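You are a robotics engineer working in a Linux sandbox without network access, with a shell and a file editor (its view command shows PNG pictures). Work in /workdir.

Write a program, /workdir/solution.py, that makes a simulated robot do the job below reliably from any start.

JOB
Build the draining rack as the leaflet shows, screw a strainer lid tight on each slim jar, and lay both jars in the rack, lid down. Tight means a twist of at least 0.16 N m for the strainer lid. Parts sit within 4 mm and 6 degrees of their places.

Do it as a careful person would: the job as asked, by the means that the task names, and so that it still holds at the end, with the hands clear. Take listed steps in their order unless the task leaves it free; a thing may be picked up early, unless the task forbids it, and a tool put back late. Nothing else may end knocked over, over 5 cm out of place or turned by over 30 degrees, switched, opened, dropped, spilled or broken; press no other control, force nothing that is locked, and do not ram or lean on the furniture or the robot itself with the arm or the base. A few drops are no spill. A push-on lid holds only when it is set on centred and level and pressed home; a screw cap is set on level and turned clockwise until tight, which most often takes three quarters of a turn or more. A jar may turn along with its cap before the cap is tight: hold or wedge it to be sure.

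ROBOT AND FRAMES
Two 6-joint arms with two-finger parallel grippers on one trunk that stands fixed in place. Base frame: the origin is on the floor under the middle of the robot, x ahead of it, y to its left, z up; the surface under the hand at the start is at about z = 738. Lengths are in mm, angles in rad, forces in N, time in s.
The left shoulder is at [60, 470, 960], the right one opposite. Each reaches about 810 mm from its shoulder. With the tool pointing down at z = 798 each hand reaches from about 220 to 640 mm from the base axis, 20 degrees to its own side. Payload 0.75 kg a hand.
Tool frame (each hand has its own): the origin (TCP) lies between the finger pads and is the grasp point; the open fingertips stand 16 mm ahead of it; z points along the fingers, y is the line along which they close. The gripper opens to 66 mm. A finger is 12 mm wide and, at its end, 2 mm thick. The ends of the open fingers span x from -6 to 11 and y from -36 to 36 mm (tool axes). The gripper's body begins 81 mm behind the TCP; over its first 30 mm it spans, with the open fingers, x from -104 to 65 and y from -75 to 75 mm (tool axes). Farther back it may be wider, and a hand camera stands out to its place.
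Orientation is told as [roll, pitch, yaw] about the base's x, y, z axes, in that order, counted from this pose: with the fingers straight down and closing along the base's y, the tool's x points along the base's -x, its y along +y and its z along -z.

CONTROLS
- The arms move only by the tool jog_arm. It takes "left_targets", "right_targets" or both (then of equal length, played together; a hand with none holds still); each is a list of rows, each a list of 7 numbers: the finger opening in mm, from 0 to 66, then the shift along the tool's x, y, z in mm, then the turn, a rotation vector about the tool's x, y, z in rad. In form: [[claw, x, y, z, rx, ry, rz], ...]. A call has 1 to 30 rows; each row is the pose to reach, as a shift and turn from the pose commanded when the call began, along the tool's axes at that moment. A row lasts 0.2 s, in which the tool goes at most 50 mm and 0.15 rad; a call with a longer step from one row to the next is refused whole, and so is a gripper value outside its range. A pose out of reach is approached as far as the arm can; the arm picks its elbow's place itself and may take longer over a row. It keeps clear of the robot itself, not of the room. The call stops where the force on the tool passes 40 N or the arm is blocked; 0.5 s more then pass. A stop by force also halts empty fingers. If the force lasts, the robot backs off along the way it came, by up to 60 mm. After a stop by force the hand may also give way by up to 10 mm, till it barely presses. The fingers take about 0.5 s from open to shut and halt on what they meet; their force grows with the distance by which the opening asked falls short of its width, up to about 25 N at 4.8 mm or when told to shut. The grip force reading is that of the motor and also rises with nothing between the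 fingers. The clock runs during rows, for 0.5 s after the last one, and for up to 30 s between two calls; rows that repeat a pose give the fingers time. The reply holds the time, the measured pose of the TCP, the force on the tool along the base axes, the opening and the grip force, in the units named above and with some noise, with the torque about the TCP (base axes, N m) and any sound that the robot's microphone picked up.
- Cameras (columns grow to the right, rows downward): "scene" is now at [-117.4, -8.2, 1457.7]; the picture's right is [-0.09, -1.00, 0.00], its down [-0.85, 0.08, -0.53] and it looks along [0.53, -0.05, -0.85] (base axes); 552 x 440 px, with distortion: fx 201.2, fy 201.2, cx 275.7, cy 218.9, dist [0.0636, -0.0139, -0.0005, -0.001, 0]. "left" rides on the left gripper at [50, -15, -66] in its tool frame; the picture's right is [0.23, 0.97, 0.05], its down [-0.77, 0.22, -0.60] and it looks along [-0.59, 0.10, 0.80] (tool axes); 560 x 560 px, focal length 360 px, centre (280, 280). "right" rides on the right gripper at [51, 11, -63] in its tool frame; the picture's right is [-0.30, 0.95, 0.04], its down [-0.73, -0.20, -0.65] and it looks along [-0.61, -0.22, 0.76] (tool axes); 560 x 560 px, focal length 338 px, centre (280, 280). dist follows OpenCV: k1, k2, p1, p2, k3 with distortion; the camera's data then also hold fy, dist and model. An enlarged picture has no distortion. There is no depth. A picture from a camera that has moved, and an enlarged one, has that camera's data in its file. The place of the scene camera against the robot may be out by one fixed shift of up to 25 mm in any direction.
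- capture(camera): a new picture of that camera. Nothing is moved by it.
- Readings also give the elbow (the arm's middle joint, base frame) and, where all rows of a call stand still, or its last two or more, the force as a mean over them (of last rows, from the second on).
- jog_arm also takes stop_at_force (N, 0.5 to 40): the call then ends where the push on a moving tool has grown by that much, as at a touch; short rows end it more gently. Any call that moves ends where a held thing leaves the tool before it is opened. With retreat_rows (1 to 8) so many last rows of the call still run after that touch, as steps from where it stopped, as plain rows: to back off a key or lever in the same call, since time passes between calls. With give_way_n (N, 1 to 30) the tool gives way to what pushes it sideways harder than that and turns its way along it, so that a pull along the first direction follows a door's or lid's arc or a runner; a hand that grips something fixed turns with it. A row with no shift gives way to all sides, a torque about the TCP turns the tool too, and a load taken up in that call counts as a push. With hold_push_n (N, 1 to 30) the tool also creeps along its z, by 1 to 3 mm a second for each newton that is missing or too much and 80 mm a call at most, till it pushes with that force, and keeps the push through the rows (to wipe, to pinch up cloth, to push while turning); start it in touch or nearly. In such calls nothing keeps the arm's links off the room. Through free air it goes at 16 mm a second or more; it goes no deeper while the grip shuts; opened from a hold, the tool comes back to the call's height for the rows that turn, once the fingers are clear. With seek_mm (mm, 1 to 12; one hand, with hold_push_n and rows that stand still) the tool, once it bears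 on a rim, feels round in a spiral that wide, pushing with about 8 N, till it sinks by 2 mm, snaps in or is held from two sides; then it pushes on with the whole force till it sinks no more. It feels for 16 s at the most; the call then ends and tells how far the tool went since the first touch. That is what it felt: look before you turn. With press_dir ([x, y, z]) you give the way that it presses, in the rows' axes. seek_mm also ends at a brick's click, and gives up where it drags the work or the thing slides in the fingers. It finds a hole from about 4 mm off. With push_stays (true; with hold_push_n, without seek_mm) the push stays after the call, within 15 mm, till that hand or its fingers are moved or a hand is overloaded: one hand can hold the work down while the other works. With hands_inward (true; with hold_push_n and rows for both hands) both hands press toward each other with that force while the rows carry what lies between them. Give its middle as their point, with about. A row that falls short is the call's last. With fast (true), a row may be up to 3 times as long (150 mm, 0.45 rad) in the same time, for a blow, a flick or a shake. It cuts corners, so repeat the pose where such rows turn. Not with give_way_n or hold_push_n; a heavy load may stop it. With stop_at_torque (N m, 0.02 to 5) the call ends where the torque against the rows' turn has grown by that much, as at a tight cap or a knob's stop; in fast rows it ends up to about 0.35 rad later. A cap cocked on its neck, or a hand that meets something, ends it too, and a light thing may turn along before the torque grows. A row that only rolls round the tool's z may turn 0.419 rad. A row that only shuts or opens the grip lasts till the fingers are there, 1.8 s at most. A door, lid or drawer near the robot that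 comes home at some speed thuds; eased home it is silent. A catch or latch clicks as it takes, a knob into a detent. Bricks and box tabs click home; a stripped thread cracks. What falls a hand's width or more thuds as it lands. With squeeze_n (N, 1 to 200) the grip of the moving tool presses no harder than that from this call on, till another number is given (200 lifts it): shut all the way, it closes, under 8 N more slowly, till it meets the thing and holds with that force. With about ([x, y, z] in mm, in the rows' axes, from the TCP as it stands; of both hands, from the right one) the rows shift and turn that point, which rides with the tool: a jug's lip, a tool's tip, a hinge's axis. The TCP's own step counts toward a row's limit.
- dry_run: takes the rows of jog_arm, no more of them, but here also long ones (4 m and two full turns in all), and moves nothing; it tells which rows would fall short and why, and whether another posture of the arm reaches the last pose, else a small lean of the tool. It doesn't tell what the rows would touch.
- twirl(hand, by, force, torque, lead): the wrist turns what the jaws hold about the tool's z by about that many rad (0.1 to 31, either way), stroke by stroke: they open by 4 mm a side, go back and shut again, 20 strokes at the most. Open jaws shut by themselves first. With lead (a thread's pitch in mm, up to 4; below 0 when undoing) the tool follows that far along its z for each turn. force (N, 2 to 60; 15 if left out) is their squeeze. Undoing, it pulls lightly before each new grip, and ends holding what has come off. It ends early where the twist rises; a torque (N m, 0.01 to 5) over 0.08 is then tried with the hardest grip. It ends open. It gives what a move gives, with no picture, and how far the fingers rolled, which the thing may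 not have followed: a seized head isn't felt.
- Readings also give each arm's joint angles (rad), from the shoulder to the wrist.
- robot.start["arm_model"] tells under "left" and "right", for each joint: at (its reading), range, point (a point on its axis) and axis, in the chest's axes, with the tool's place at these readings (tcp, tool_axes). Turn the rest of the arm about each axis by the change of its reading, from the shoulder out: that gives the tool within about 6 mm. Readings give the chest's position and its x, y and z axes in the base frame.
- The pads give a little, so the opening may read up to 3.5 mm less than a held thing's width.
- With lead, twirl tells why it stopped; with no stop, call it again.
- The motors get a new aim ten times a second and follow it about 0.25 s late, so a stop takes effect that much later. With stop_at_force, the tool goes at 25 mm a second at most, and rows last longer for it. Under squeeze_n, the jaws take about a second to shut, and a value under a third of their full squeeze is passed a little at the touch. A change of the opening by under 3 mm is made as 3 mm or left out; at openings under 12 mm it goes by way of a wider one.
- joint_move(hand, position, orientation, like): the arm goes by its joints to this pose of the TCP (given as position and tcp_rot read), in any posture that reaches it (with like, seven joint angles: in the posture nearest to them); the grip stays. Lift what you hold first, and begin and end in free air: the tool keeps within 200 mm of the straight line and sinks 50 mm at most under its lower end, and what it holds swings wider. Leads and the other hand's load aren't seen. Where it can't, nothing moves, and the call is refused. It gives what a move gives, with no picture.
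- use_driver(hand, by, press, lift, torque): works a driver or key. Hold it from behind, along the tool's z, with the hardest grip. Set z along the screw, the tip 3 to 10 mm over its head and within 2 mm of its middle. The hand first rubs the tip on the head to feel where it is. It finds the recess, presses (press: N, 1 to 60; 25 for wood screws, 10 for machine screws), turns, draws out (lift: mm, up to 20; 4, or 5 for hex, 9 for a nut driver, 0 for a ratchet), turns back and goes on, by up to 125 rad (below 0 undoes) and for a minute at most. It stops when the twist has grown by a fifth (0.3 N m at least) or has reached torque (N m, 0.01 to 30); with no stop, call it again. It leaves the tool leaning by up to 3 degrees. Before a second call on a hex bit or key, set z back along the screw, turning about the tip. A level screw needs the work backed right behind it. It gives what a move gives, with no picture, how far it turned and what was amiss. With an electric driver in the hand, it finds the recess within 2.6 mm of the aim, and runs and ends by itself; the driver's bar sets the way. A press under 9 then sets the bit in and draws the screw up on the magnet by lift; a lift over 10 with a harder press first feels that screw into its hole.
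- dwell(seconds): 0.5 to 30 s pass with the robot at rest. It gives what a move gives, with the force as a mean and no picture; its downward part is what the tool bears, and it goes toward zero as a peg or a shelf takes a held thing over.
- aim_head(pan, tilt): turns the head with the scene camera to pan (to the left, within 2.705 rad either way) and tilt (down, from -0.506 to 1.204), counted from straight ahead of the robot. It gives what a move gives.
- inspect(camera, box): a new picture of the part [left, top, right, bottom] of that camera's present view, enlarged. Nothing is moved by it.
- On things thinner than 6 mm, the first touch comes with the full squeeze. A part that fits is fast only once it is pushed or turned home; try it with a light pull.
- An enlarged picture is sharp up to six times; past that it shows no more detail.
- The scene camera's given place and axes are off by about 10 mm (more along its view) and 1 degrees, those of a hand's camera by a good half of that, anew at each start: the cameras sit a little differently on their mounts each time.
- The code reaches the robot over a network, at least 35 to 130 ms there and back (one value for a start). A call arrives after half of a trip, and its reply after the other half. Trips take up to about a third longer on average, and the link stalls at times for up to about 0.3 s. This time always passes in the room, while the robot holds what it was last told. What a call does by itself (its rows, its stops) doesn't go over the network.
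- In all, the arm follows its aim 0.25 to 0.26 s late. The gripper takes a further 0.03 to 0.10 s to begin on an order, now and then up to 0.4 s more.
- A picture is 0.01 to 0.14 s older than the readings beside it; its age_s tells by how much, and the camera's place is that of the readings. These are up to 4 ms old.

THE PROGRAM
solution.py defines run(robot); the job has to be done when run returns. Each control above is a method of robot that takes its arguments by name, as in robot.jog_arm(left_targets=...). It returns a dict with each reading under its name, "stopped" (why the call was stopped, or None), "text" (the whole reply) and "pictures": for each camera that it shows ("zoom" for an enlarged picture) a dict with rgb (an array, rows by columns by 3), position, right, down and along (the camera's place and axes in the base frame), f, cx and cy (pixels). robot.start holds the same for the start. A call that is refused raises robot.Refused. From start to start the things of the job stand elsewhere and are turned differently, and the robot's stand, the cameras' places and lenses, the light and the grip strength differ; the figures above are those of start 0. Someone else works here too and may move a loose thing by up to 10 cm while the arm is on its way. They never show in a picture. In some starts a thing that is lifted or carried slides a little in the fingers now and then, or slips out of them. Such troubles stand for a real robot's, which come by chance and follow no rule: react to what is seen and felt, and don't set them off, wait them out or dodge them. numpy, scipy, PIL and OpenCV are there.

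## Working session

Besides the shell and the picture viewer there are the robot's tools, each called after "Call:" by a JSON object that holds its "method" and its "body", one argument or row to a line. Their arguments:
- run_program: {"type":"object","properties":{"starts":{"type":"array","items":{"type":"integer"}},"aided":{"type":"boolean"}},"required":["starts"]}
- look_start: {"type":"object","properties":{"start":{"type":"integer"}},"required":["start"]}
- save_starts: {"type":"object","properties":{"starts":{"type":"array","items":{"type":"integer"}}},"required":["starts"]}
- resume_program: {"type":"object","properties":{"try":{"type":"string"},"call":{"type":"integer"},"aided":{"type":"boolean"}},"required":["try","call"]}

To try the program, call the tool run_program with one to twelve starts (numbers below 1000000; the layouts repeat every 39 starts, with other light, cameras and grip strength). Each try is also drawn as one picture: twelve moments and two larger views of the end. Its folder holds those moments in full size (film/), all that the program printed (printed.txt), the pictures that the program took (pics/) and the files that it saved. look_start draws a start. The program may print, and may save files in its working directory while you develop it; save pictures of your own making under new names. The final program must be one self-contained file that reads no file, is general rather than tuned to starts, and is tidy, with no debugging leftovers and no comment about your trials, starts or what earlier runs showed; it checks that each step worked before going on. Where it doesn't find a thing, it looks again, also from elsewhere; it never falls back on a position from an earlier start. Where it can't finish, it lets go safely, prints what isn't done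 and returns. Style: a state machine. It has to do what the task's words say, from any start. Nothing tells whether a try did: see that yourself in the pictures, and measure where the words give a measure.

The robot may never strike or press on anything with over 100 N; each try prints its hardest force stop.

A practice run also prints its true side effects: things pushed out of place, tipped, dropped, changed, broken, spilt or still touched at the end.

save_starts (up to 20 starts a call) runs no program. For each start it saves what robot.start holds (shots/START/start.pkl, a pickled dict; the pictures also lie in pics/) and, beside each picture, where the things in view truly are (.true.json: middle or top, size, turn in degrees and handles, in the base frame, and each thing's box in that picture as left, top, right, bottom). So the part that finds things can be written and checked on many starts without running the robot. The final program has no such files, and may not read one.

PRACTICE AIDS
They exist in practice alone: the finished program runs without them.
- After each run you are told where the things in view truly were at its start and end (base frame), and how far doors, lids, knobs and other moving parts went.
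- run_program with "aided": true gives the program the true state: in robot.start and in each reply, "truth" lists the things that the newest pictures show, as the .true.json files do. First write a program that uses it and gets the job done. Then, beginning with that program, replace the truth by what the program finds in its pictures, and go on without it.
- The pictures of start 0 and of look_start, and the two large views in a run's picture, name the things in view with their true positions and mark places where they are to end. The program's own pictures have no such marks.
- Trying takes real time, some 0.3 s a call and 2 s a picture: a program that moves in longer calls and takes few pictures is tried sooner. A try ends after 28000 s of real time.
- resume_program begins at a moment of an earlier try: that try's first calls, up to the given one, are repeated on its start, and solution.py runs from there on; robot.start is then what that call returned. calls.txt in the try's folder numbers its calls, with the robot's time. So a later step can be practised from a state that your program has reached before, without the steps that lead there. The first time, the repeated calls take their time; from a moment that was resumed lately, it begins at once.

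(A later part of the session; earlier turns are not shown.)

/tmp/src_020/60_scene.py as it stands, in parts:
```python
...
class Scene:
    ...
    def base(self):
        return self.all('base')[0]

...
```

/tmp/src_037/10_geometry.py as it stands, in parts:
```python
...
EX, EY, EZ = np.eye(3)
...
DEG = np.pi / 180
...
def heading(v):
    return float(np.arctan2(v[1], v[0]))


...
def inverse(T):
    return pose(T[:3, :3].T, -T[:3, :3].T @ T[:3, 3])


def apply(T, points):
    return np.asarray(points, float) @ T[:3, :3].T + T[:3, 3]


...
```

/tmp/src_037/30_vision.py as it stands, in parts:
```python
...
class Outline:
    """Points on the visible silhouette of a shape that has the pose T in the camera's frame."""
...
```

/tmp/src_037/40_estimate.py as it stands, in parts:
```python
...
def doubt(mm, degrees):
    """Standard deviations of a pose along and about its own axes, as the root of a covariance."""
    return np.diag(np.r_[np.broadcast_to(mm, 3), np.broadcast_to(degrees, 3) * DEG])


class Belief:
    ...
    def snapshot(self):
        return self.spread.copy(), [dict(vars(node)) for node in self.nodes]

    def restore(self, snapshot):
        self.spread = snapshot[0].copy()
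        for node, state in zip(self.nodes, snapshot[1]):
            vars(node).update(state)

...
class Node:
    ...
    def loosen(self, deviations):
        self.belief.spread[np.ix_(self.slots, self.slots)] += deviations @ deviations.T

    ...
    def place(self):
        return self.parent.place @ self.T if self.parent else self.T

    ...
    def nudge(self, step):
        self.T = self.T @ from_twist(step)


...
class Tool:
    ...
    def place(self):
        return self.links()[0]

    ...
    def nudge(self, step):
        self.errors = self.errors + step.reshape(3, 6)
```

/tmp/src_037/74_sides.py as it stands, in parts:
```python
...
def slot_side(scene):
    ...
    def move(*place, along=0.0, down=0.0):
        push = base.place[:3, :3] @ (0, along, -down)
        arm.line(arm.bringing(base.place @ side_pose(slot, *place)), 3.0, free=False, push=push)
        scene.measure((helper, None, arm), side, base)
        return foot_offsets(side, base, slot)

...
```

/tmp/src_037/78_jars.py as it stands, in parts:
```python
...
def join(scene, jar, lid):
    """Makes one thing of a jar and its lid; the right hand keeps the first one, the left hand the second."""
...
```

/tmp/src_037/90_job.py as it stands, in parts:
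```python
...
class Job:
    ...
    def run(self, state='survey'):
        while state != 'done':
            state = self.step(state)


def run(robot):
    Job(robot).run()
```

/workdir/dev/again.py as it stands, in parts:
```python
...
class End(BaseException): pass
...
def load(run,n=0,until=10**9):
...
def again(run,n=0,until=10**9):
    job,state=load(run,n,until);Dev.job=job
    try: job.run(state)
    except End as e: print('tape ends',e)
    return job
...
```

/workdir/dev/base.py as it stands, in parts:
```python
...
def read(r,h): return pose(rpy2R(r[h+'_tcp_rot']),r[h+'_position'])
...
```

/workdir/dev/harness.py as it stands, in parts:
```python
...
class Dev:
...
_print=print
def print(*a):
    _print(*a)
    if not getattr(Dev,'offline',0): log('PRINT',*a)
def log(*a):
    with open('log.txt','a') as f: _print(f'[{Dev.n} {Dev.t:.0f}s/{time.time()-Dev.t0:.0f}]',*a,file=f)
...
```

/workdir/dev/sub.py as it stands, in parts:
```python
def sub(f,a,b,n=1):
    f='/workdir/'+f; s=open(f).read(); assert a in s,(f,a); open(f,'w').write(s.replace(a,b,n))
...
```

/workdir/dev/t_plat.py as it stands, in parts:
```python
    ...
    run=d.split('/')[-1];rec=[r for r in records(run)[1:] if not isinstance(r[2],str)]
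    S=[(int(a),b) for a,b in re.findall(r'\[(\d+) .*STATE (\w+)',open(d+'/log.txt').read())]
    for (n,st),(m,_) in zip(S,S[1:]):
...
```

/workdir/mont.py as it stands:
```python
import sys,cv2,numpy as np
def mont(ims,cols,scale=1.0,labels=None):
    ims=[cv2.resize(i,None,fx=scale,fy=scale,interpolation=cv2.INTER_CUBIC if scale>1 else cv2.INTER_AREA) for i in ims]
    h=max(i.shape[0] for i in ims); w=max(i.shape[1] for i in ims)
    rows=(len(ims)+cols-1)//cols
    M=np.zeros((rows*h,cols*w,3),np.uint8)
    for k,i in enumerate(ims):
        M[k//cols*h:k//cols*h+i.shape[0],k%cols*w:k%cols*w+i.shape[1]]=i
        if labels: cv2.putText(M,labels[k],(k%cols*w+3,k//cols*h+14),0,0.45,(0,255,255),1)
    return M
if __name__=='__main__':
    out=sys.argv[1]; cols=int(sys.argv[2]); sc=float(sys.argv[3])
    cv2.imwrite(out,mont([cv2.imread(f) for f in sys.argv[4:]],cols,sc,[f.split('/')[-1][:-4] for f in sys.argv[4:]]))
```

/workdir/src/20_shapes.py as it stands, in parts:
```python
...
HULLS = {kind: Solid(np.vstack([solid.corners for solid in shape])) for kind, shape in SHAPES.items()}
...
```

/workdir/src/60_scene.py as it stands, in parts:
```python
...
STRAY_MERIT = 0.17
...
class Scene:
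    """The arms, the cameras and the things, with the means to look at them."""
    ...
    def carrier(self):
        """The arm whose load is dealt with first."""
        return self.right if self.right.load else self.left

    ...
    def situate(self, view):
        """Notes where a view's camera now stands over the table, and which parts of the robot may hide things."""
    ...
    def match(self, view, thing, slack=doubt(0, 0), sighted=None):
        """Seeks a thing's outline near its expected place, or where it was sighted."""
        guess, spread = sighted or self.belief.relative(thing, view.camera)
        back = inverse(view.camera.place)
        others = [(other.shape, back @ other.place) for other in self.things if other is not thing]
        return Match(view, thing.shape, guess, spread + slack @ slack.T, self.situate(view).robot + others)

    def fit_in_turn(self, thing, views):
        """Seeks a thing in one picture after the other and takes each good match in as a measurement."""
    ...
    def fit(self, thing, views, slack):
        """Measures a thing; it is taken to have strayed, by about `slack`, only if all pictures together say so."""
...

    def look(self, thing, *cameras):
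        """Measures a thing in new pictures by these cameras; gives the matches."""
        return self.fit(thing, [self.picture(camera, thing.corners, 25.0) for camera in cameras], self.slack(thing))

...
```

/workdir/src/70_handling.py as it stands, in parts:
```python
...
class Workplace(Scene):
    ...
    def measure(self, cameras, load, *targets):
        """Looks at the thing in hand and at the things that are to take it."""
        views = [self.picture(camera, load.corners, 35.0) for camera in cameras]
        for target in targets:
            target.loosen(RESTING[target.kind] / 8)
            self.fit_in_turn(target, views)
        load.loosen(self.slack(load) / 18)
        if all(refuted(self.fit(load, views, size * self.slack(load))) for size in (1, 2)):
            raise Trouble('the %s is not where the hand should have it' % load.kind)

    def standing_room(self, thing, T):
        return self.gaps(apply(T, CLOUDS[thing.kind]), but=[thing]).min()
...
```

View /tmp/m.png

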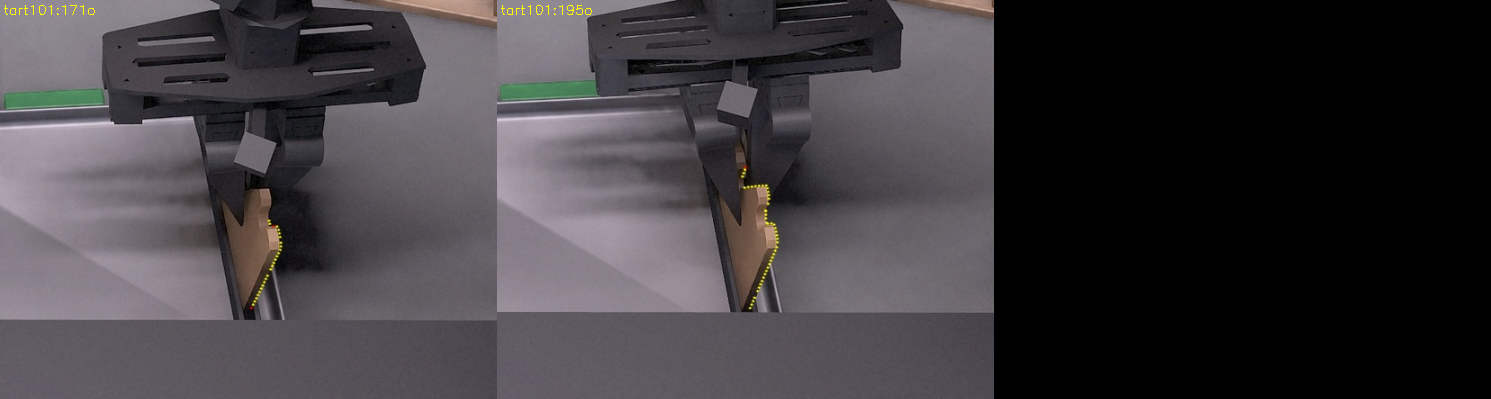

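```bash
cd /workdir && cat dev/harness.py | head -120; cat src/30_vision.py
```

```text
# ======== dev harness
import pickle, time, os, traceback
np.set_printoptions(precision=2,suppress=True,linewidth=200)
class Dev:
    n=0; state=''; truth=[]; view=None; im=None; t0=time.time(); t=0; quiet=False
class Spy:
    def __init__(s,robot): s._r=robot; s.start=robot.start; s.Refused=robot.Refused; Dev.truth=robot.start.get('truth') or []; os.makedirs('ov',exist_ok=True); record('start',{},robot.start)
    def __getattr__(s,name):
        f=getattr(s._r,name)
        def g(**kw):
            try: r=f(**kw)
            except s.Refused as e: log('REFUSED',name,e); record(name,kw,str(e)); raise
            record(name,kw,r); Dev.n+=1; Dev.t=r.get('t',Dev.t)
            if r.get('truth') and kw.get('camera')=='scene': watch_truth(r['truth'])
            if r.get('stopped'): log('STOPPED',r['stopped'])
            for l in r['text'].split('\n'):
                if not l.startswith(('t:','left_','right_','chest','head','taken','stopped')) and 'joints allow' not in l and 'times; it has' not in l: log('TEXT',l)
            return r
        return g
def watch_truth(truth):
    old=list(Dev.truth);new=[]
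    pairs=sorted((norm(np.subtract(t['centre'],o['centre']))+.3*abs(t['tilt']-o['tilt']),i,j) for i,t in enumerate(truth) for j,o in enumerate(old) if t['name']==o['name'] and t['name'] in NAMES)
    ui,uj=set(),set()
    for d,i,j in pairs:
        if i in ui or j in uj: continue
        ui.add(i);uj.add(j);t=truth[i]
        if d>2.5:
            sc=Dev.job.scene;k=NAMES[t['name']];tag='MOVED'
            for arm in sc.arms:
                L=arm.load
                if L and (L.kind==k or L.kind=='closed jar' and k in('jar','lid')):
                    tag='carried'
            if k=='base' and Dev.state=='draw_base' and min(a.claw for a in sc.arms)==0: tag='carried'
            log(tag,k,old[j]['centre'],'->',t['centre'],t['yaw'],t['tilt']);old[j]=t
    Dev.truth=old+[t for i,t in enumerate(truth) if i not in ui and t['name'] in NAMES]
_print=print
def print(*a):
    _print(*a)
    if not getattr(Dev,'offline',0): log('PRINT',*a)
def log(*a):
    with open('log.txt','a') as f: _print(f'[{Dev.n} {Dev.t:.0f}s/{time.time()-Dev.t0:.0f}]',*a,file=f)
def tw(T): return to_twist(T)/[1,1,1,DEG,DEG,DEG]
_Match=Match
class Match(_Match):
    def __init__(s,view,shape,guess,spread,others=()):
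        s.surprise=0
        _Match.__init__(s,view,shape,guess,spread,others)
        if Dev.quiet: return
        if Dev.view is not view: Dev.view=view; Dev.im=np.ascontiguousarray((255*(view.rgb[:,:,::-1]/255)**0.7).astype(np.uint8))
        o=s.outline; sup=s.support if s.quality else np.zeros(len(o))
        for u,w in zip(view.pixels(apply(s.T,o.points)),sup): cv2.circle(Dev.im,tuple(int(round(x*16)) for x in u),12,(0,255,255) if w>.4 else (0,0,255),-1,cv2.LINE_AA,4)
        arm=getattr(view,'arm',None)
        cv2.imwrite(f'ov/{Dev.n:04d}.jpg',Dev.im[::-1,::-1] if arm else Dev.im)
        kind=[k for k in SHAPES if SHAPES[k][0] is shape[0]]
        log('  match',arm.hand if arm else 'scene',*kind,f'n={len(o)} q={s.quality:.2f} s={s.surprise:.1f}',tw(inverse(guess)@s.T))
NAMES={'rack base':'base','rack side':'side','rack rail':'rail','slim jar':'jar','strainer lid':'lid','jar board':'jar board','rail board':'rail board'}
def true_pose(t):
    k=NAMES[t['name']];R=rot_z(t['yaw']*DEG);foot=t['centre'][:2]+t['foot_top_z'][:1]
    if k=='base': return pose(R,foot)@shift(y=6)
    if k=='rail': return pose(R@rot_z(np.pi/2),t['centre'])
    return pose(R if k not in('jar','lid') else np.eye(3),foot)
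def from_truth(sc):
    tz=[t for t in Dev.truth if t['name']=='rack base'][0]['foot_top_z'][0]
    for t in Dev.truth:
        if t['name'] in NAMES:
            k=NAMES[t['name']]
            sc.add(k,shift(z=-tz)@true_pose(t),{'rail':doubt((8,8,3),(0,2,2)),'jar':doubt((8,8,.5),(.1,.1,0)),'lid':doubt((8,8,.5),(.2,.2,0))}.get(k,doubt((8,8,.5),(.1,.1,2))))
def compare(sc,*things):
    for th in things or sc.things:
        c=apply(th.place,HULLS[th.kind].centre)
        ts=[t for t in Dev.truth if NAMES.get(t['name'])==th.kind]
        if ts:
            t=min(ts,key=lambda t:norm(c-t['centre']));log('  truth',th.kind,t['centre'],t['yaw'],t['tilt'],'est-true',c-t['centre'],round(heading(th.place[:3,0])/DEG,1))

def record(name,kw,r):
    if getattr(Dev,'offline',0): return
    if isinstance(r,dict) and r.get('pictures'): r=dict(r,pictures={k:dict(p,rgb=cv2.imencode('.png',p['rgb'])[1]) for k,p in r['pictures'].items()})
    with open('rec.pkl','ab') as f: pickle.dump((name,kw,r),f)
class _P(pickle.Pickler):
    def persistent_id(s,o):
        if isinstance(o,type) and globals().get(o.__name__) is o: return 'c',o.__name__
        if type(o) is Spy: return 'r',0
        if type(o) is list:
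            for k,v in SHAPES.items():
                if v is o: return 's',k
class _U(pickle.Unpickler):
    def persistent_load(s,p): return globals()[p[1]] if p[0]=='c' else s.robot if p[0]=='r' else SHAPES[p[1]]
RESUME=None;STOP=None
_step=Job.step
def step(job,state):
    Dev.state=state
    if state!='decide': log('STATE',state)
    if not os.path.exists(f'job{Dev.n}.pkl'):
        with open(f'job{Dev.n}.pkl','wb') as f: _P(f).dump((job,state))
    if state==STOP: return 'done'
    return _step(job,state)
Job.step=step
def run(robot):
    robot=Spy(robot)
    if RESUME:
        u=_U(open('/workdir/runs/%s/job%d.pkl'%RESUME,'rb'));u.robot=robot;job,state=u.load();Dev.n=RESUME[1]
    else: job,state=Job(robot),'survey'
    Dev.job=job
    if not hasattr(job.scene,'stands'): job.scene.stands=list(SEEKING_STANDS)
    try: job.run(state)
    except Exception: log(traceback.format_exc());print('EXC',traceback.format_exc()[-200:])
    compare(job.scene)
    for th in job.scene.things: log('END',th.kind,th.at,round(heading(th.place[:3,0])/DEG,1))

def logged(name,fmt):
    f=globals()[name]
    def g(*a,**k):
        r=f(*a,**k)
        if traceback.extract_stack(limit=2)[0].name in ('move','measure'): log(name.upper(),*fmt(r,*a))
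        return r
    globals()[name]=g
logged('foot_offsets',lambda r,*a:(r.ravel(),'lean %.1f'%(outward_lean(*a)/DEG)))
logged('rail_offsets',lambda r,sc,rail,n:(r.ravel(),'in base',apply(inverse(sc.base.place),rail.at),[round(outward_lean(s,sc.base,k)/DEG,1).item() for k,s in slotted(sc).items()]))
logged('bay_offsets',lambda r,*a:(r.ravel(),))
# ---------------------------------------------------------------- pictures and outlines

FULL_CONTRAST = 0.35
FEWEST_POINTS = 15
NEAREST = 35.0
INDEPENDENT_POINTS = 40
EDGE_NOISE, SHAPE_NOISE = 0.5, 0.2
CLARITY = {'glass': 0.7, 'core': 0.45, 'sheen': 0.4, 'steel': 0.25}  # these outlines are faint before some backgrounds


class View:
    """One undistorted picture with the feature maps in which outlines are sought."""

    def __init__(self, picture):
        self.rgb = picture['rgb'].astype(np.float32)
        self.f = float(picture['f'])
        self.centre = np.array([picture['cx'], picture['cy']], float) - 0.5
        self.size = np.array(self.rgb.shape[1::-1])
        u, _, vt = np.linalg.svd(np.c_[picture['right'], picture['down'], picture['along']])
        self.told = pose(u @ vt, picture['position'])
        self.maps = {}

    def pixels(self, points):
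        return points[..., :2] / np.maximum(points[..., 2:], 1.0) * self.f + self.centre

    def rays(self, pixels):
        xy = (np.asarray(pixels, float) - self.centre) / self.f
        return np.concatenate([xy, np.ones(xy.shape[:-1] + (1,))], axis=-1)

    def inside(self, pixels, margin=3):
        return ((pixels >= margin) & (pixels <= self.size - 1 - margin)).all(axis=-1)

    def feature(self, look, blur):
        """A map that is high on things of this look, whatever the light's colour and strength."""
        if (look, blur) not in self.maps:
            smooth = cv2.GaussianBlur(self.rgb, (0, 0), blur)
            if look == 'dark':
                value = -1.6 * np.log(smooth.mean(axis=2) + 45)
            elif look == 'sheen':
                value = 2.0 * np.log(smooth.mean(axis=2) + 25)
            elif look == 'sprouts':
                grain = np.minimum(8 * np.abs(self.feature('sheen', 0.8) - self.feature('sheen', 2.0)), 0.8)
                green = np.clip(14 * (self.feature('green', 2.0) - np.median(self.feature('green', 2.0))), 0, 1)
                value = cv2.GaussianBlur(grain * green, (0, 0), blur)
            else:
                value = np.log(smooth + 10) @ np.array(COLOUR_AXES[look], np.float32)
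            self.maps[look, blur] = value.astype(np.float32)
        return self.maps[look, blur]

    def sample(self, look, blur, pixels):
        flat = pixels.reshape(-1, pixels.shape[-2], 2).astype(np.float32)
        values = cv2.remap(self.feature(look, blur), flat, None, cv2.INTER_LINEAR, borderMode=cv2.BORDER_REPLICATE)
        return values.reshape(pixels.shape[:-1])

    def contrast(self, looks, pixels, normals, blur):
        """How much each edge stands out inward of its normal; pixels is (edges, trials, 2)."""
        result = np.zeros(pixels.shape[:2], np.float32)
        for look in set(looks):
            rows = looks == look
            step = normals[rows] * (0.6 + blur)
            result[rows] = self.sample(look, blur, pixels[rows] - step) - self.sample(look, blur, pixels[rows] + step)
        return result

    def nearest_edges(self, looks, pixels, normals, reach):
        """For each point the pixel of the best edge along its normal, and how far it can be trusted."""
        offsets = np.arange(-np.ceil(reach) - 1, np.ceil(reach) + 2)
        across, along = normals[:, None], normals[:, None, ::-1] * [1, -1]
        line = pixels[:, None] + offsets[:, None] * across
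        contrast = sum(self.contrast(looks, line + k * along, across, 0.8) for k in (-1.3, 0, 1.3)) / 3
        inner = contrast[:, 1:-1]
        peaks = np.where((inner >= contrast[:, :-2]) & (inner > contrast[:, 2:]), np.maximum(inner, 0), 0)
        at = (peaks * np.exp(-0.5 * (offsets[1:-1] / reach) ** 2)).argmax(axis=1)
        rows = np.arange(len(at))
        before, top, after = contrast[rows, at], contrast[rows, at + 1], contrast[rows, at + 2]
        fine = np.clip(0.5 * (before - after) / np.minimum(before - 2 * top + after, -1e-6), -0.5, 0.5)
        trust = np.clip((peaks[rows, at] - 0.05) / 0.12, 0, 1) * self.inside(pixels)
        return pixels + (offsets[at + 1] + fine)[:, None] * normals, trust


def first_hits(solid, T, rays):
    """Depths at which rays from the camera enter a solid that has the pose T in the camera's frame."""
    depth = np.full(len(rays), np.inf)
    centre = apply(T, solid.centre)
    near = np.flatnonzero(centre @ centre - (rays @ centre) ** 2 / (rays ** 2).sum(axis=1) < solid.radius ** 2)
    if len(near):
        normals = solid.planes[:, :3] @ T[:3, :3].T
        slope = rays[near] @ normals.T
        reach = (normals @ T[:3, 3] - solid.planes[:, 3]) / np.where(np.abs(slope) < 1e-9, 1e-9, slope)
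        enter = np.where(slope <= -1e-9, reach, 0).max(axis=1)
        leave = np.where(slope > -1e-9, reach, np.inf).min(axis=1)
        depth[near] = np.where(enter < leave, enter, np.inf)
    return depth


class Outline:
    """Points on the visible silhouette of a shape that has the pose T in the camera's frame."""

    def __init__(self, view, shape, T, others=(), seeking=False, spacing=4.0):
        """Sprouts are too ragged to measure by, and a sheen is too chancy to seek by."""
        points, normals, looks = [np.zeros((0, 3))], [np.zeros((0, 2))], []
        for solid in shape:
            seen = apply(T, solid.corners)
            if solid.look in (None, 'sheen' if seeking else 'sprouts') or seen[:, 2].min() < 5:
                continue
            flat = view.pixels(seen)
            ring = cv2.convexHull(flat.astype(np.float32), returnPoints=False).ravel()
            after = np.roll(ring, -1)
            steps = flat[after] - flat[ring]
            lengths = np.maximum(np.linalg.norm(steps, axis=1), 1e-6)
            ends = np.cumsum(lengths)
            along = np.arange(spacing / 2, ends[-1], spacing)
            edge = np.searchsorted(ends, along)
            share = 1 - (ends[edge] - along) / lengths[edge]
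            z0, z1 = seen[ring[edge], 2], seen[after[edge], 2]
            share = (share * z0 / (share * z0 + (1 - share) * z1))[:, None]
            points.append(solid.corners[ring[edge]] * (1 - share) + solid.corners[after[edge]] * share)
            normals.append(steps[edge][:, ::-1] * [1, -1] / lengths[edge, None])
            looks += [solid.look] * len(edge)
        points, normals, looks = np.vstack(points), np.vstack(normals), np.array(looks, str)
        seen = apply(T, points)
        pixels = view.pixels(seen)
        cells = np.round(np.c_[pixels / spacing, normals, looks == 'sheen'])
        keep = np.sort(np.unique(cells, axis=0, return_index=True)[1])
        keep = keep[view.inside(pixels[keep]) & (seen[keep, 2] > NEAREST)]
        points, normals, looks, seen, pixels = points[keep], normals[keep], looks[keep], seen[keep], pixels[keep]
        rays = view.rays(pixels + normals * np.maximum(1.5, 0.5 * view.f / seen[:, 2:]))
        keep, backed = np.ones(len(points), bool), looks != 'sheen'
        middle = unit(rays.sum(axis=0))
        spread = np.arccos(np.min(rays @ middle / np.linalg.norm(rays, axis=1), initial=1.0))
        for solids, place in [(shape, T), *others]:
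            centres = apply(place, [solid.centre for solid in solids])
            distances = np.linalg.norm(centres, axis=1)
            angles = np.arccos(np.clip(centres @ middle / distances, -1, 1))
            aside = distances * np.sin(np.clip(angles - spread, 0, np.pi / 2))
            for solid in [solid for solid, gap in zip(solids, aside) if gap < solid.radius]:
                left = np.flatnonzero(keep)
                depth = first_hits(solid, place, rays[left])
                hidden = (depth < seen[left, 2] - 1.5) & (solid.tone != 'glass' or solids is not shape)
                keep[left] = ~hidden & ~(np.isfinite(depth) & (looks[left] == solid.tone))
                backed[left] |= np.isfinite(depth) & (solid.tone == 'dark')
        keep &= backed
        self.points, self.normals, self.looks, self.pixels = points[keep], normals[keep], looks[keep], pixels[keep]

    def __len__(self):
        return len(self.points)


class Match:
    """The pose, near a guess with a known spread, in which a shape's outline lies best on a picture's edges."""

    def __init__(self, view, shape, guess, spread, others=()):
        self.view, self.guess, self.T = view, guess, guess
        self.stiffness = np.linalg.inv(spread + np.diag([1e-4] * 3 + [1e-8] * 3))
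        self.quality, self.clarity, self.information, self.pull = 0.0, 1.0, np.zeros((6, 6)), np.zeros(6)
        reach = np.inf
        for last in (False, False, True):
            if reach < 6 and not last:
                continue
            self.outline = Outline(view, shape, self.T, others)
            if len(self.outline) < FEWEST_POINTS:
                self.quality = 0.0
                return
            if last:
                self.T = self.settle(self.T, (4, 3, 2.5, 2), slice(None))[1]
                return
            few = slice(None, None, max(1, len(self.outline) // 130))
            starts, reach = self.search(np.linalg.inv(self.stiffness + self.information / 150), few)
            reaches = [r for r in (20, 14, 10, 7, 5) if r <= reach] + [4]
            _, best = max((self.settle(T, reaches + [3], few) for T in starts), key=lambda found: found[0])
            self.T = self.settle(best, [3], few)[1]

    @property
    def hidden(self):
        return len(self.outline) < 2 * FEWEST_POINTS

    @property
    def good(self):
        return self.quality >= 0.5 * self.clarity and self.surprise < 6

    @property
    def doubtful(self):
        return self.quality < 0.75 * self.clarity and not self.hidden

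    @property
    def refuted(self):
        return self.quality < 0.3 and not self.hidden

    @property
    def merit(self):
        """What the picture says for the pose or, below zero, against it."""
        return min(len(self.outline) / 100, 1) * (self.quality - 0.5 * self.clarity)

    def search(self, spread, few):
        """The best few poses on a grid over the ways in which the spread moves the outline most."""
        view, outline = self.view, self.outline
        points, normals, pixels = outline.points[few], outline.normals[few], outline.pixels[few]
        values, vectors = np.linalg.eigh(spread)
        root = vectors * np.sqrt(np.maximum(values, 0))
        slopes = np.vstack([edge_errors(view, self.T, points, np.tile(axis, (len(points), 1)), pixels)[1]
                            for axis in np.eye(2)])
        _, sizes, ways = np.linalg.svd(slopes @ root / np.sqrt(len(points)), full_matrices=False)
        if sizes[0] < 1.2:
            return [self.T], 0
        for step in (2.5, 4, 6, 9, 13, 19, 28):
            counts = np.round(3 * sizes / step - 0.2).astype(int)
            if np.prod(2.0 * counts + 1) < 16000:
                break
        grid = np.stack(np.meshgrid(*[np.arange(-n, n + 1) for n in counts]), axis=-1).reshape(-1, 6) * step
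        sigmas = grid / np.maximum(sizes, 1e-6)
        near = np.linalg.norm(sigmas, axis=1) < 3.6
        grid, sigmas = grid[near], sigmas[near]
        twists = sigmas @ ways @ root.T
        turns = self.T[:3, :3] @ Rotation.from_rotvec(twists[:, 3:]).as_matrix()
        seen = (turns @ points.T).transpose(2, 0, 1) + apply(self.T, twists[:, :3])
        contrast = view.contrast(outline.looks[few], view.pixels(seen), normals[:, None], min(0.4 * step, 6))
        score = np.clip(contrast, -0.05, FULL_CONTRAST).mean(axis=0) * (1 - 0.012 * (sigmas ** 2).sum(axis=1))
        starts = [self.T]
        while len(starts) < 8 and score.max() > 0:
            best = score.argmax()
            starts.append(self.T @ from_twist(twists[best]))
            score[np.linalg.norm(grid - grid[best], axis=1) < 1.9 * step] = 0
        return starts, 2 * step

    def settle(self, T, reaches, few):
        """Draws the outline onto the nearest edges within ever shorter reaches; gives a score and the pose."""
        view, outline = self.view, self.outline
        points, normals, looks = outline.points[few], outline.normals[few], outline.looks[few]
        noise = np.hypot(EDGE_NOISE, SHAPE_NOISE * view.f / apply(T, points)[:, 2].mean())
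        worth = min(1.0, INDEPENDENT_POINTS / len(points)) / noise ** 2
        groups = looks == np.unique(looks)[:, None]  # all edges of one look may seem a little swollen or shrunk
        for reach in reaches:
            pixels = view.pixels(apply(T, points))
            targets, trust = view.nearest_edges(looks, pixels, normals, reach)
            for _ in range(2):
                errors, slopes = edge_errors(view, T, points, normals, targets)
                weights = worth * trust / (1 + (errors / (0.7 * reach)) ** 2) ** 2
                swelling = (groups * weights) @ slopes / (groups @ weights + 1 / (0.8 * noise) ** 2)[:, None]
                weighted = (slopes - groups.T @ swelling).T * weights
                away = to_twist(inverse(self.guess) @ T)
                self.information = weighted @ slopes
                self.pull = self.information @ away - weighted @ errors
                away = np.linalg.solve(self.information + self.stiffness, self.pull)
                T = self.guess @ from_twist(away)
        self.support = trust * np.exp(-0.5 * (errors / (1.9 * noise)) ** 2)
        clarities = [CLARITY.get(look, 1.0) for look in looks]
        self.quality, self.clarity = np.average([self.support, clarities], axis=1, weights=clarities)
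        self.surprise = float(np.sqrt(away @ self.stiffness @ away))
        return self.quality - 0.004 * self.surprise ** 2, T


def edge_errors(view, T, points, normals, targets):
    """Pixel distances of points from their edges, and their slopes by a twist of T in its own frame."""
    seen = apply(T, points)
    errors = ((view.pixels(seen) - targets) * normals).sum(axis=1)
    z = seen[:, 2:]
    pull = view.f / z * np.c_[normals, -(normals * seen[:, :2] / z).sum(axis=1)] @ T[:3, :3]
    return errors, np.c_[pull, np.cross(points, pull)]
```

```bash
cd /workdir && cat > /tmp/t3.py <<'E'
from again import *
from mont import mont
VIEWS=[]
_p=Scene.picture
def pic(s,*a,**k):
    v=_p(s,*a,**k);VIEWS.append(v);return v
Scene.picture=pic
job=again(sys.argv[1],int(sys.argv[2]),int(sys.argv[3]));sc=job.scene
side=sc.carrier.load
_print('base',apply(sc.base.place,(0,-6,0)),heading(sc.base.place[:3,0])/DEG,'side',apply(side.place,HULLS['side'].centre))
for t in Dev.truth:
    if t['name'] in('rack base','rack side'): _print(t['name'],t['centre'],t['yaw'],t['tilt'])
ims=[]
for v in VIEWS[-3:]:
    im=np.ascontiguousarray((255*(v.rgb[:,:,::-1]/255)**0.6).astype(np.uint8));im=cv2.resize(im,None,fx=2,fy=2,interpolation=cv2.INTER_CUBIC)
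    for th,c in((sc.base,(0,255,255)),(side,(255,255,0))):
        T=inverse(v.camera.place)@th.place
        back = inverse(v.camera.place)
        others = [(o.shape, back @ o.place) for o in sc.things if o is not th]
        o=Outline(v,th.shape,T,sc.situate(v).robot+others)
        for u in o.pixels: cv2.circle(im,tuple(int(round((2*x+.5)*16)) for x in u),14,c,-1,cv2.LINE_AA,4)
    if v.arm: ims.append(np.ascontiguousarray(im[::-1,::-1][350:1050]))
cv2.imwrite('/tmp/m.png',mont(ims,1,1,['l','r']))
E
./py /tmp/t3.py 039_start101 141 171
```

```text
tape ends 171 jog_armTraceback (most recent call last):
  File "/tmp/t3.py", line 10, in <module>
    _print('base',apply(sc.base.place,(0,-6,0)),heading(sc.base.place[:3,0])/DEG,'side',apply(side.place,HULLS['side'].centre))
    ^^^^^^
NameError: name '_print' is not defined
```

View /tmp/m.png

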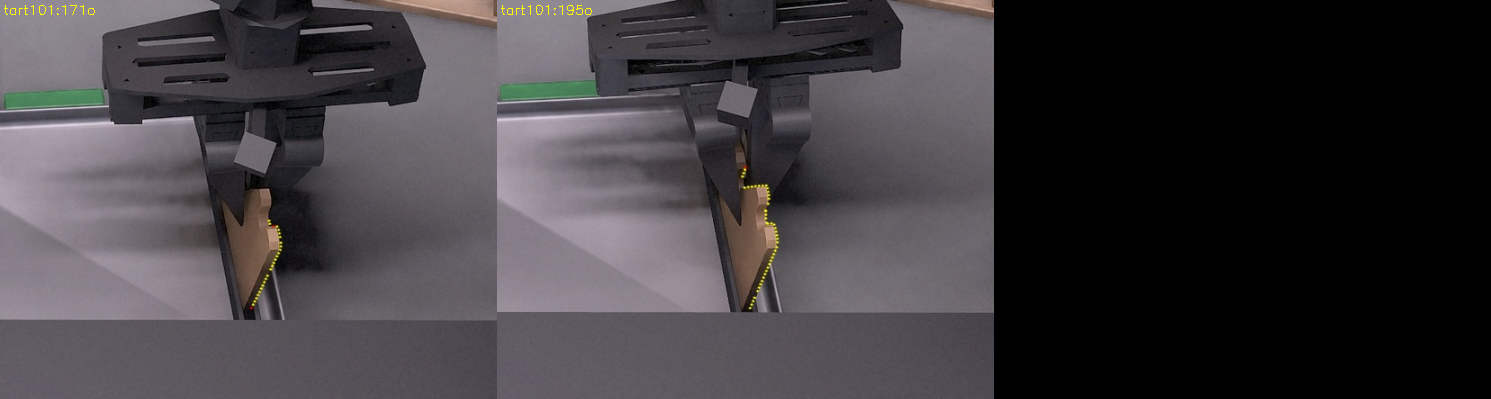

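```bash
cd /workdir && sed -i 's/_print/print/' /tmp/t3.py && ./py /tmp/t3.py 039_start101 141 171
```

```text
tape ends 171 jog_arm
base [294.59 -55.88 730.49] 92.87311109764613 side [ 286.83 -145.17  795.47]
rack base [277.0, -54.0, 741.0] 93.0 0
rack side [493.0, -346.0, 791.0] 77.0 0
rack side [283.0, -143.0, 798.0] 94.0 7
```

View /tmp/m.png

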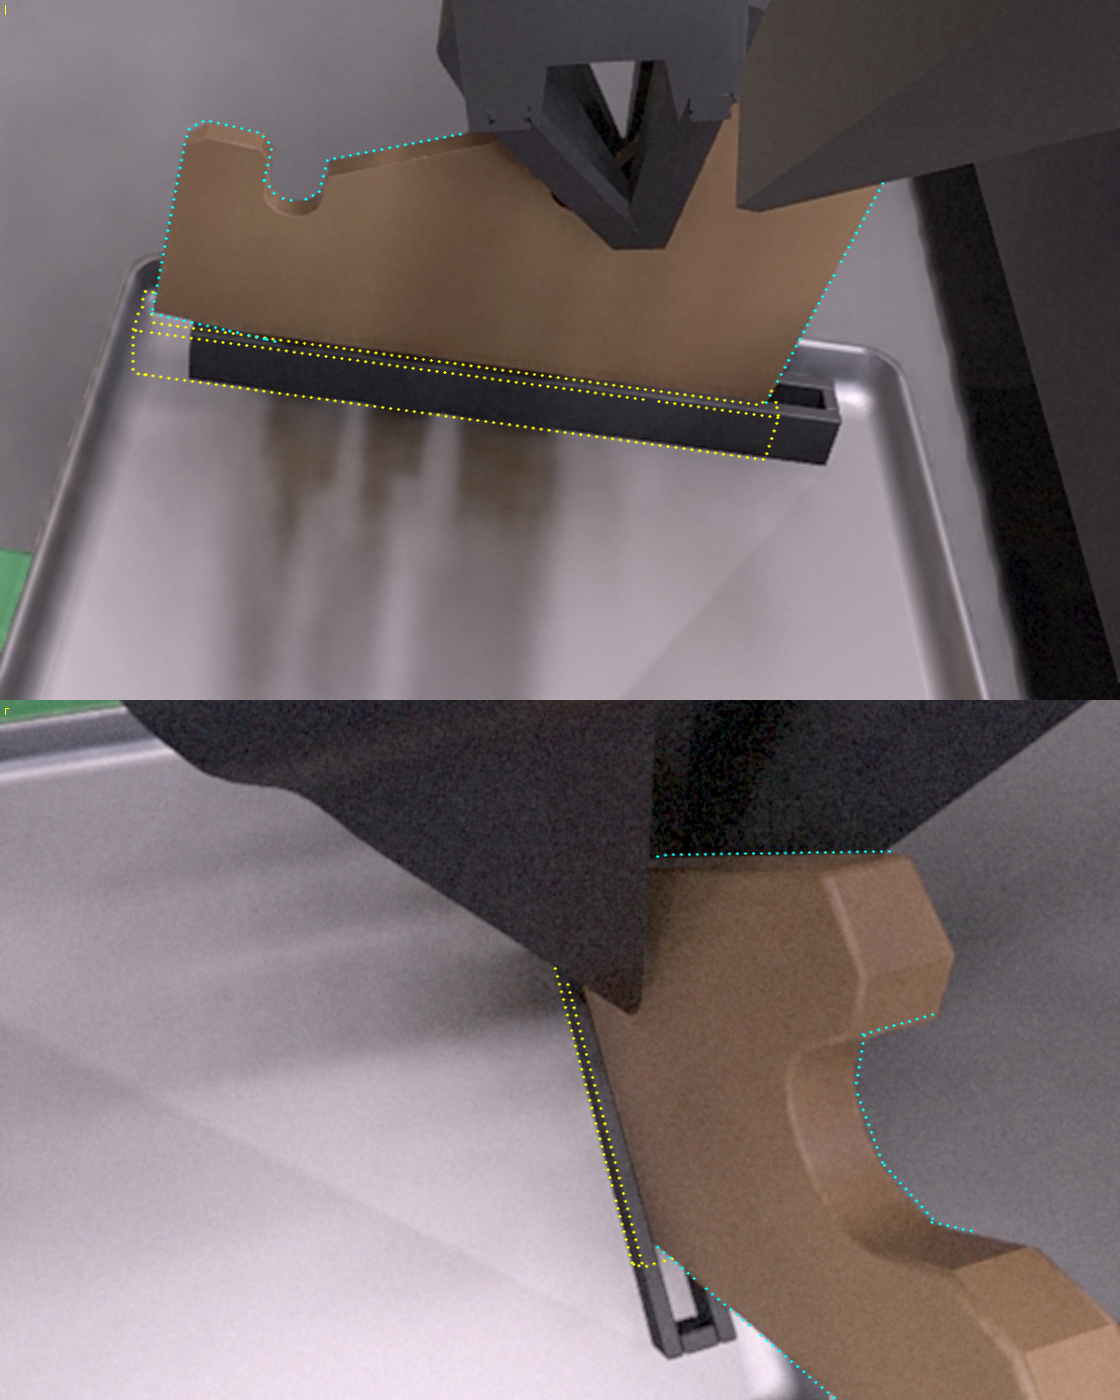

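```bash
cd /workdir && cp -r src /tmp/src_039 && cat > /tmp/e1.py <<'E'
from sub import sub
sub('src/60_scene.py','''    def look(self, thing, *cameras):
''','''    def align(self, thing, step, views):
        """Tries a thing step by step along a way in which most of its outline fits anywhere, and keeps the best fit."""
        before, options = self.belief.snapshot(), []
        for count in range(-6, 7):
            self.belief.restore(before)
            thing.nudge(np.r_[count * step, 0, 0, 0])
            thing.loosen(doubt(step / 2, 0))
            merit = sum(match.merit for match in self.fit_in_turn(thing, views))
            options.append((merit, self.belief.snapshot()) if count else (merit + STRAY_MERIT / 3, before))
        self.belief.restore(max(options, key=lambda option: option[0])[1])

    def look(self, thing, *cameras):
''')
sub('src/70_handling.py','''        """Looks at the thing in hand and at the things that are to take it."""''','''        """Looks at the thing in hand and at the things that are to take it; gives the views."""''')
sub('src/70_handling.py','''is not where the hand should have it' % load.kind)
''','''is not where the hand should have it' % load.kind)
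        return views
''')
sub('src/74_sides.py','''    scene.measure((helper, None, arm), side, base)
    if not any(corner''','''    scene.align(base, 5 * EY, scene.measure((helper, None, arm), side, base))
    if not any(corner''')
E
cat dev/sub.py; ./py /tmp/e1.py; sed -n 1,250p src/40_estimate.py | grep -n -A8 "def snapshot\|def restore\|def nudge\|def loosen\|^def doubt"; ls -d runs/03[6-9]* | wc -l; ls runs/03[6-9]*/rec.pkl | wc -l; nproc
```

```text
def sub(f,a,b,n=1):
    f='/workdir/'+f; s=open(f).read(); assert a in s,(f,a); open(f,'w').write(s.replace(a,b,n))
def between(f,a,b,new):
    f='/workdir/'+f;s=open(f).read();i=s.index(a);j=s.index(b,i) if b else len(s);open(f,'w').write(s[:i]+new+s[j:])
73:def doubt(mm, degrees):
74-    """Standard deviations of a pose along and about its own axes, as the root of a covariance."""
75-    return np.diag(np.r_[np.broadcast_to(mm, 3), np.broadcast_to(degrees, 3) * DEG])
76-
77-
78-class Belief:
79-    """One Kalman filter over the arms' errors, the cameras' mounts and the places of the things."""
80-    SIZE = 160
81-
--
96:    def snapshot(self):
97-        return self.spread.copy(), [dict(vars(node)) for node in self.nodes]
98-
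99:    def restore(self, snapshot):
100-        self.spread = snapshot[0].copy()
101-        for node, state in zip(self.nodes, snapshot[1]):
102-            vars(node).update(state)
103-
104-    @staticmethod
105-    def slopes(node, origin):
106-        return adjoint(inverse(node.place)) @ (node.slopes() - origin.slopes())
107-
--
139:    def loosen(self, deviations):
140-        self.belief.spread[np.ix_(self.slots, self.slots)] += deviations @ deviations.T
141-
142-    def pin(self, T, ways):
143-        """Takes in that the pose is T along these ways, which are twists divided by their standard deviations."""
144-        self.belief.absorb(self, self.parent, T, ways.T @ ways, np.zeros(6))
145-
146-    def hand_over(self, parent):
147-        """From now on the frame rides with another parent; what is known of its place is kept."""
--
166:    def nudge(self, step):
167-        self.T = self.T @ from_twist(step)
168-
169-
170-class Thing(Node):
171-    def __init__(self, belief, kind):
172-        super().__init__(belief, None, np.eye(4), doubt(0, 0))
173-        self.kind = kind
174-
--
247:    def nudge(self, step):
248-        self.errors = self.errors + step.reshape(3, 6)
249-
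250-
48
48
2
```

```bash
cd /workdir && cat > dev/t_align.py <<'E'
from again import *
import again as A, re, time
def align(self, thing, step, views):
    t=time.time();before, m = self.belief.snapshot(), []
    Dev.quiet=True
    for count in range(-6, 7):
        self.belief.restore(before)
        thing.nudge(np.r_[count * step, 0, 0, 0])
        thing.loosen(doubt(step / 2, 0))
        m.append(sum(match.merit for match in self.fit_in_turn(thing, views)))
    m=np.array(m);print(RUN,N,'%.2f'%m[6],' '.join('%3d'%round(100*x) for x in m-m[6]),'%.1fs'%(time.time()-t),'<<<' if m.max()-m[6]>STRAY_MERIT/3 else '')
    raise End('')
Scene.align=align
for d in sorted(glob.glob('/workdir/runs/'+sys.argv[1])):
    RUN=os.path.basename(d)
    for N in [int(x) for x in re.findall(r'\[(\d+) [^\]]*\] STATE slot_side',open(d+'/log.txt').read())][:2]:
        try:
            job,state=load(RUN,N);Dev.quiet=True;job.run(state)
        except End as e:
            if str(e): print(RUN,N,'tape',e)
        except Exception as e: print(RUN,N,'exc',repr(e)[:80])
E
(./py dev/t_align.py '039*' > /tmp/a1.txt 2>&1 &  ./py dev/t_align.py '037*' > /tmp/a2.txt 2>&1; wait); cat /tmp/a1.txt /tmp/a2.txt
```

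```text
039_start101 141 0.48 -42 -37 -35 -27  -7  -7   0  43  44  44  43  -5  -5 2.9s <<<
039_start101 201 0.95 -68 -54 -51 -31 -30 -27   0   0   1   1   2 -42 -47 2.4s 
039_start139 169 0.92 -63 -56 -57 -57 -55  -1   0  -1 -26 -72 -72 -83 -85 2.7s 
039_start139 227 0.53 -33 -22 -22 -20 -21   0   0  -1 -24 -34 -30 -47 -54 2.8s 
039_start52 143 0.74 -39 -41 -40 -41 -37  -1   0   0 -15 -50 -50 -55 -66 3.2s 
039_start52 195 0.64 -48 -39 -27 -28 -25   0   0  -1 -24 -39 -43 -52 -57 2.6s 
039_start57 161 0.83 -42 -35 -33 -35 -15  -1   0   0  -8 -57 -57 -57 -71 2.0s 
039_start57 223 0.57 -39 -38 -35 -36 -36   0   0   0 -22 -34 -35 -40 -45 2.0s 
039_start90 170 0.74 -46 -42 -38 -40 -22  -1   0   0 -37 -45 -47 -51 -63 3.2s 
039_start90 220 0.77 -26 -19 -17 -18  -1   0   0  -1  -1 -22 -23 -24 -36 3.4s 
039_start92 130 0.77 -54 -52 -47 -48 -46   0   0   0 -63 -63 -63 -67 -78 2.9s 
039_start92 181 0.72 -46 -42 -33 -34 -34   0   0  -1 -30 -44 -44 -50 -57 3.2s 
039_start93 136 0.68 -42 -37 -36 -35 -33  -1   0   0 -33 -35 -34 -37 -49 3.2s 
039_start93 190 0.62 -28 -28 -26 -25   0  -1   0  -2 -12 -20 -22 -22 -38 3.5s 
039_start94 124 0.82 -37 -30 -32 -33 -27   0   0   0 -10 -49 -58 -68 -76 2.6s 
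039_start94 188 0.83 -28 -26 -30 -26 -32   1   0  -1 -36 -47 -50 -60 -67 3.5s 
039_start95 139 0.81 -61 -43 -37 -38 -31   0   0   0 -13 -47 -47 -58 -62 2.8s 
039_start95 189 0.65 -30 -23 -21 -18 -18  -1   0  -2 -19 -32 -33 -35 -44 2.6s 
slot_side: stopped in row 29 (right hand): the held thing left the tool; the commanded pose is now the measured one
039_start97 127 0.56 -52 -55 -52 -52 -52   0   0   0 -47 -46 -47 -51 -59 1.3s 
039_start97 187 0.56 -52 -55 -52 -52 -52   0   0   0 -47 -46 -47 -51 -59 1.3s 
039_start98 126 0.73 -42 -39 -39 -38  -1  -1   0  -1 -37 -44 -43 -43 -57 1.4s 
039_start98 182 0.72 -36 -30 -29 -25 -20   0   0  -1 -13 -15 -19 -29 -36 1.5s 
039_start99 150 0.93 -58 -55 -55 -60 -52  -1   0   0 -14 -68 -73 -75 -84 1.4s 
039_start99 205 0.66 -35 -21 -23 -24 -25  -1   0  -1 -18 -19 -24 -25 -35 1.5s 
037_start12 145 0.78 -56 -51 -52 -49 -55   0   0   1 -36 -65 -69 -72 -80 3.1s 
037_start12 196 0.49 -19 -13 -13 -14   0   0   0   0 -24 -29 -40 -48 -64 2.4s 
037_start13 141 0.74 -59 -54 -54 -56 -55   0   0   0 -28 -73 -73 -81 -86 2.2s 
037_start13 196 0.77 -50 -47 -35 -29 -25   1   0   0 -29 -39 -43 -59 -62 2.4s 
037_start14 151 0.68 -55 -52 -52 -53 -14   0   0   0   0 -53 -52 -63 -67 2.8s 
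037_start14 209 0.68 -44 -38 -35 -34 -36   0   0   0 -35 -40 -40 -40 -47 3.0s 
037_start15 137 0.76 -51 -48 -51 -50 -55   0   0   0 -10 -69 -69 -74 -88 2.9s 
037_start15 191 0.95 -53 -41 -38 -39 -41   1   0  -1 -33 -49 -51 -63 -68 3.1s 
037_start16 112 0.86 -63 -62 -57 -57 -48   0   0   1 -57 -66 -66 -72 -86 2.7s 
037_start16 166 0.78 -42 -39 -35 -34 -30   0   0  -2 -26 -35 -35 -41 -54 3.3s 
037_start17 137 0.86 -66 -47 -48 -42 -34  -1   0   0 -10 -44 -43 -56 -59 3.6s 
037_start17 201 0.63 -30 -25 -23 -23   0   0   0  -1 -21 -34 -38 -38 -44 2.8s 
037_start18 158 0.84 -38 -38 -38 -41 -38  -1   0   0 -17 -63 -62 -68 -87 3.3s 
037_start18 218 0.63 -28 -28 -24 -24  -2   0   0  -1 -34 -50 -50 -56 -62 3.2s 
037_start19 128 0.94 -52 -38 -37 -30 -25   0   0  -1 -12 -35 -35 -53 -54 3.1s 
037_start19 187 0.60 -35 -31 -27 -29  -1   0   0  -1 -14 -21 -19 -29 -39 2.6s 
037_start20 158 0.76 -44 -43 -44 -44 -47   0   0   0 -42 -63 -62 -70 -77 3.1s 
037_start20 222 0.55 -36 -37 -30 -28   1   0   0   0 -22 -30 -29 -35 -41 2.7s 
037_start21 141 0.88 -27 -30 -30 -33  -1   0   0  -1 -21 -33 -35 -38 -48 2.3s 
037_start21 192 0.71 -39 -29 -26 -26   0   0   0   0  -2 -32 -34 -38 -38 1.9s 
037_start23 141 0.91 -73 -69 -57 -56 -47  -1   0   0 -13 -61 -61 -79 -86 2.5s 
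037_start23 197 0.65 -42 -37 -38 -36   0   0   0  -1 -37 -45 -48 -50 -61 2.3s 
```

```bash
cd /workdir && grep -H "STOPPED\|out of reach" runs/03[6-9]*/log.txt | sed -E 's/runs\///; s/\/log.txt//; s/; the commanded.*//' | cut -c1-170
```

```text
036_start128:[396 516s/765] STOPPED stopped in row 5 (right hand): the force on the tool passed its limit at 50 N (the readings are from after the stop)
037_start18:[588 811s/1138] STOPPED stopped in row 11 (right hand): the held thing left the tool
037_start20:[686 1015s/1428] STOPPED stopped in row 9 (left hand): the held thing left the tool
038_start100:[73 144s/199] STOPPED stopped in row 4 (left hand): the held thing left the tool
038_start100:[843 1195s/1748] STOPPED stopped in row 5 (right hand): the held thing left the tool
038_start22:[70 142s/190] STOPPED stopped in row 9 (left hand): the held thing left the tool
038_start51:[108 178s/245] STOPPED stopped in row 4 (right hand): the force on the tool passed its limit at 40 N (the readings are from after the stop)
038_start55:[108 179s/245] TEXT left hand out of reach, approached as far as the arm can: row 1 (row 1: the arm can't take that pose from this posture; short by 0.0 mm an
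038_start55:[157 238s/324] TEXT left hand out of reach, approached as far as the arm can: row 1 (row 1: the arm can't take that pose from this posture; short by 0.0 mm an
038_start62:[107 203s/283] TEXT right hand out of reach, approached as far as the arm can: row 1 (row 1: the arm can't take that pose from this posture; short by 0.0 mm a
038_start62:[641 963s/1419] STOPPED stopped in row 9 (left hand): the held thing left the tool
039_start97:[128 218s/315] STOPPED stopped in row 29 (right hand): the held thing left the tool
039_start99:[645 930s/1278] STOPPED stopped in row 6 (left hand): the held thing left the tool
```

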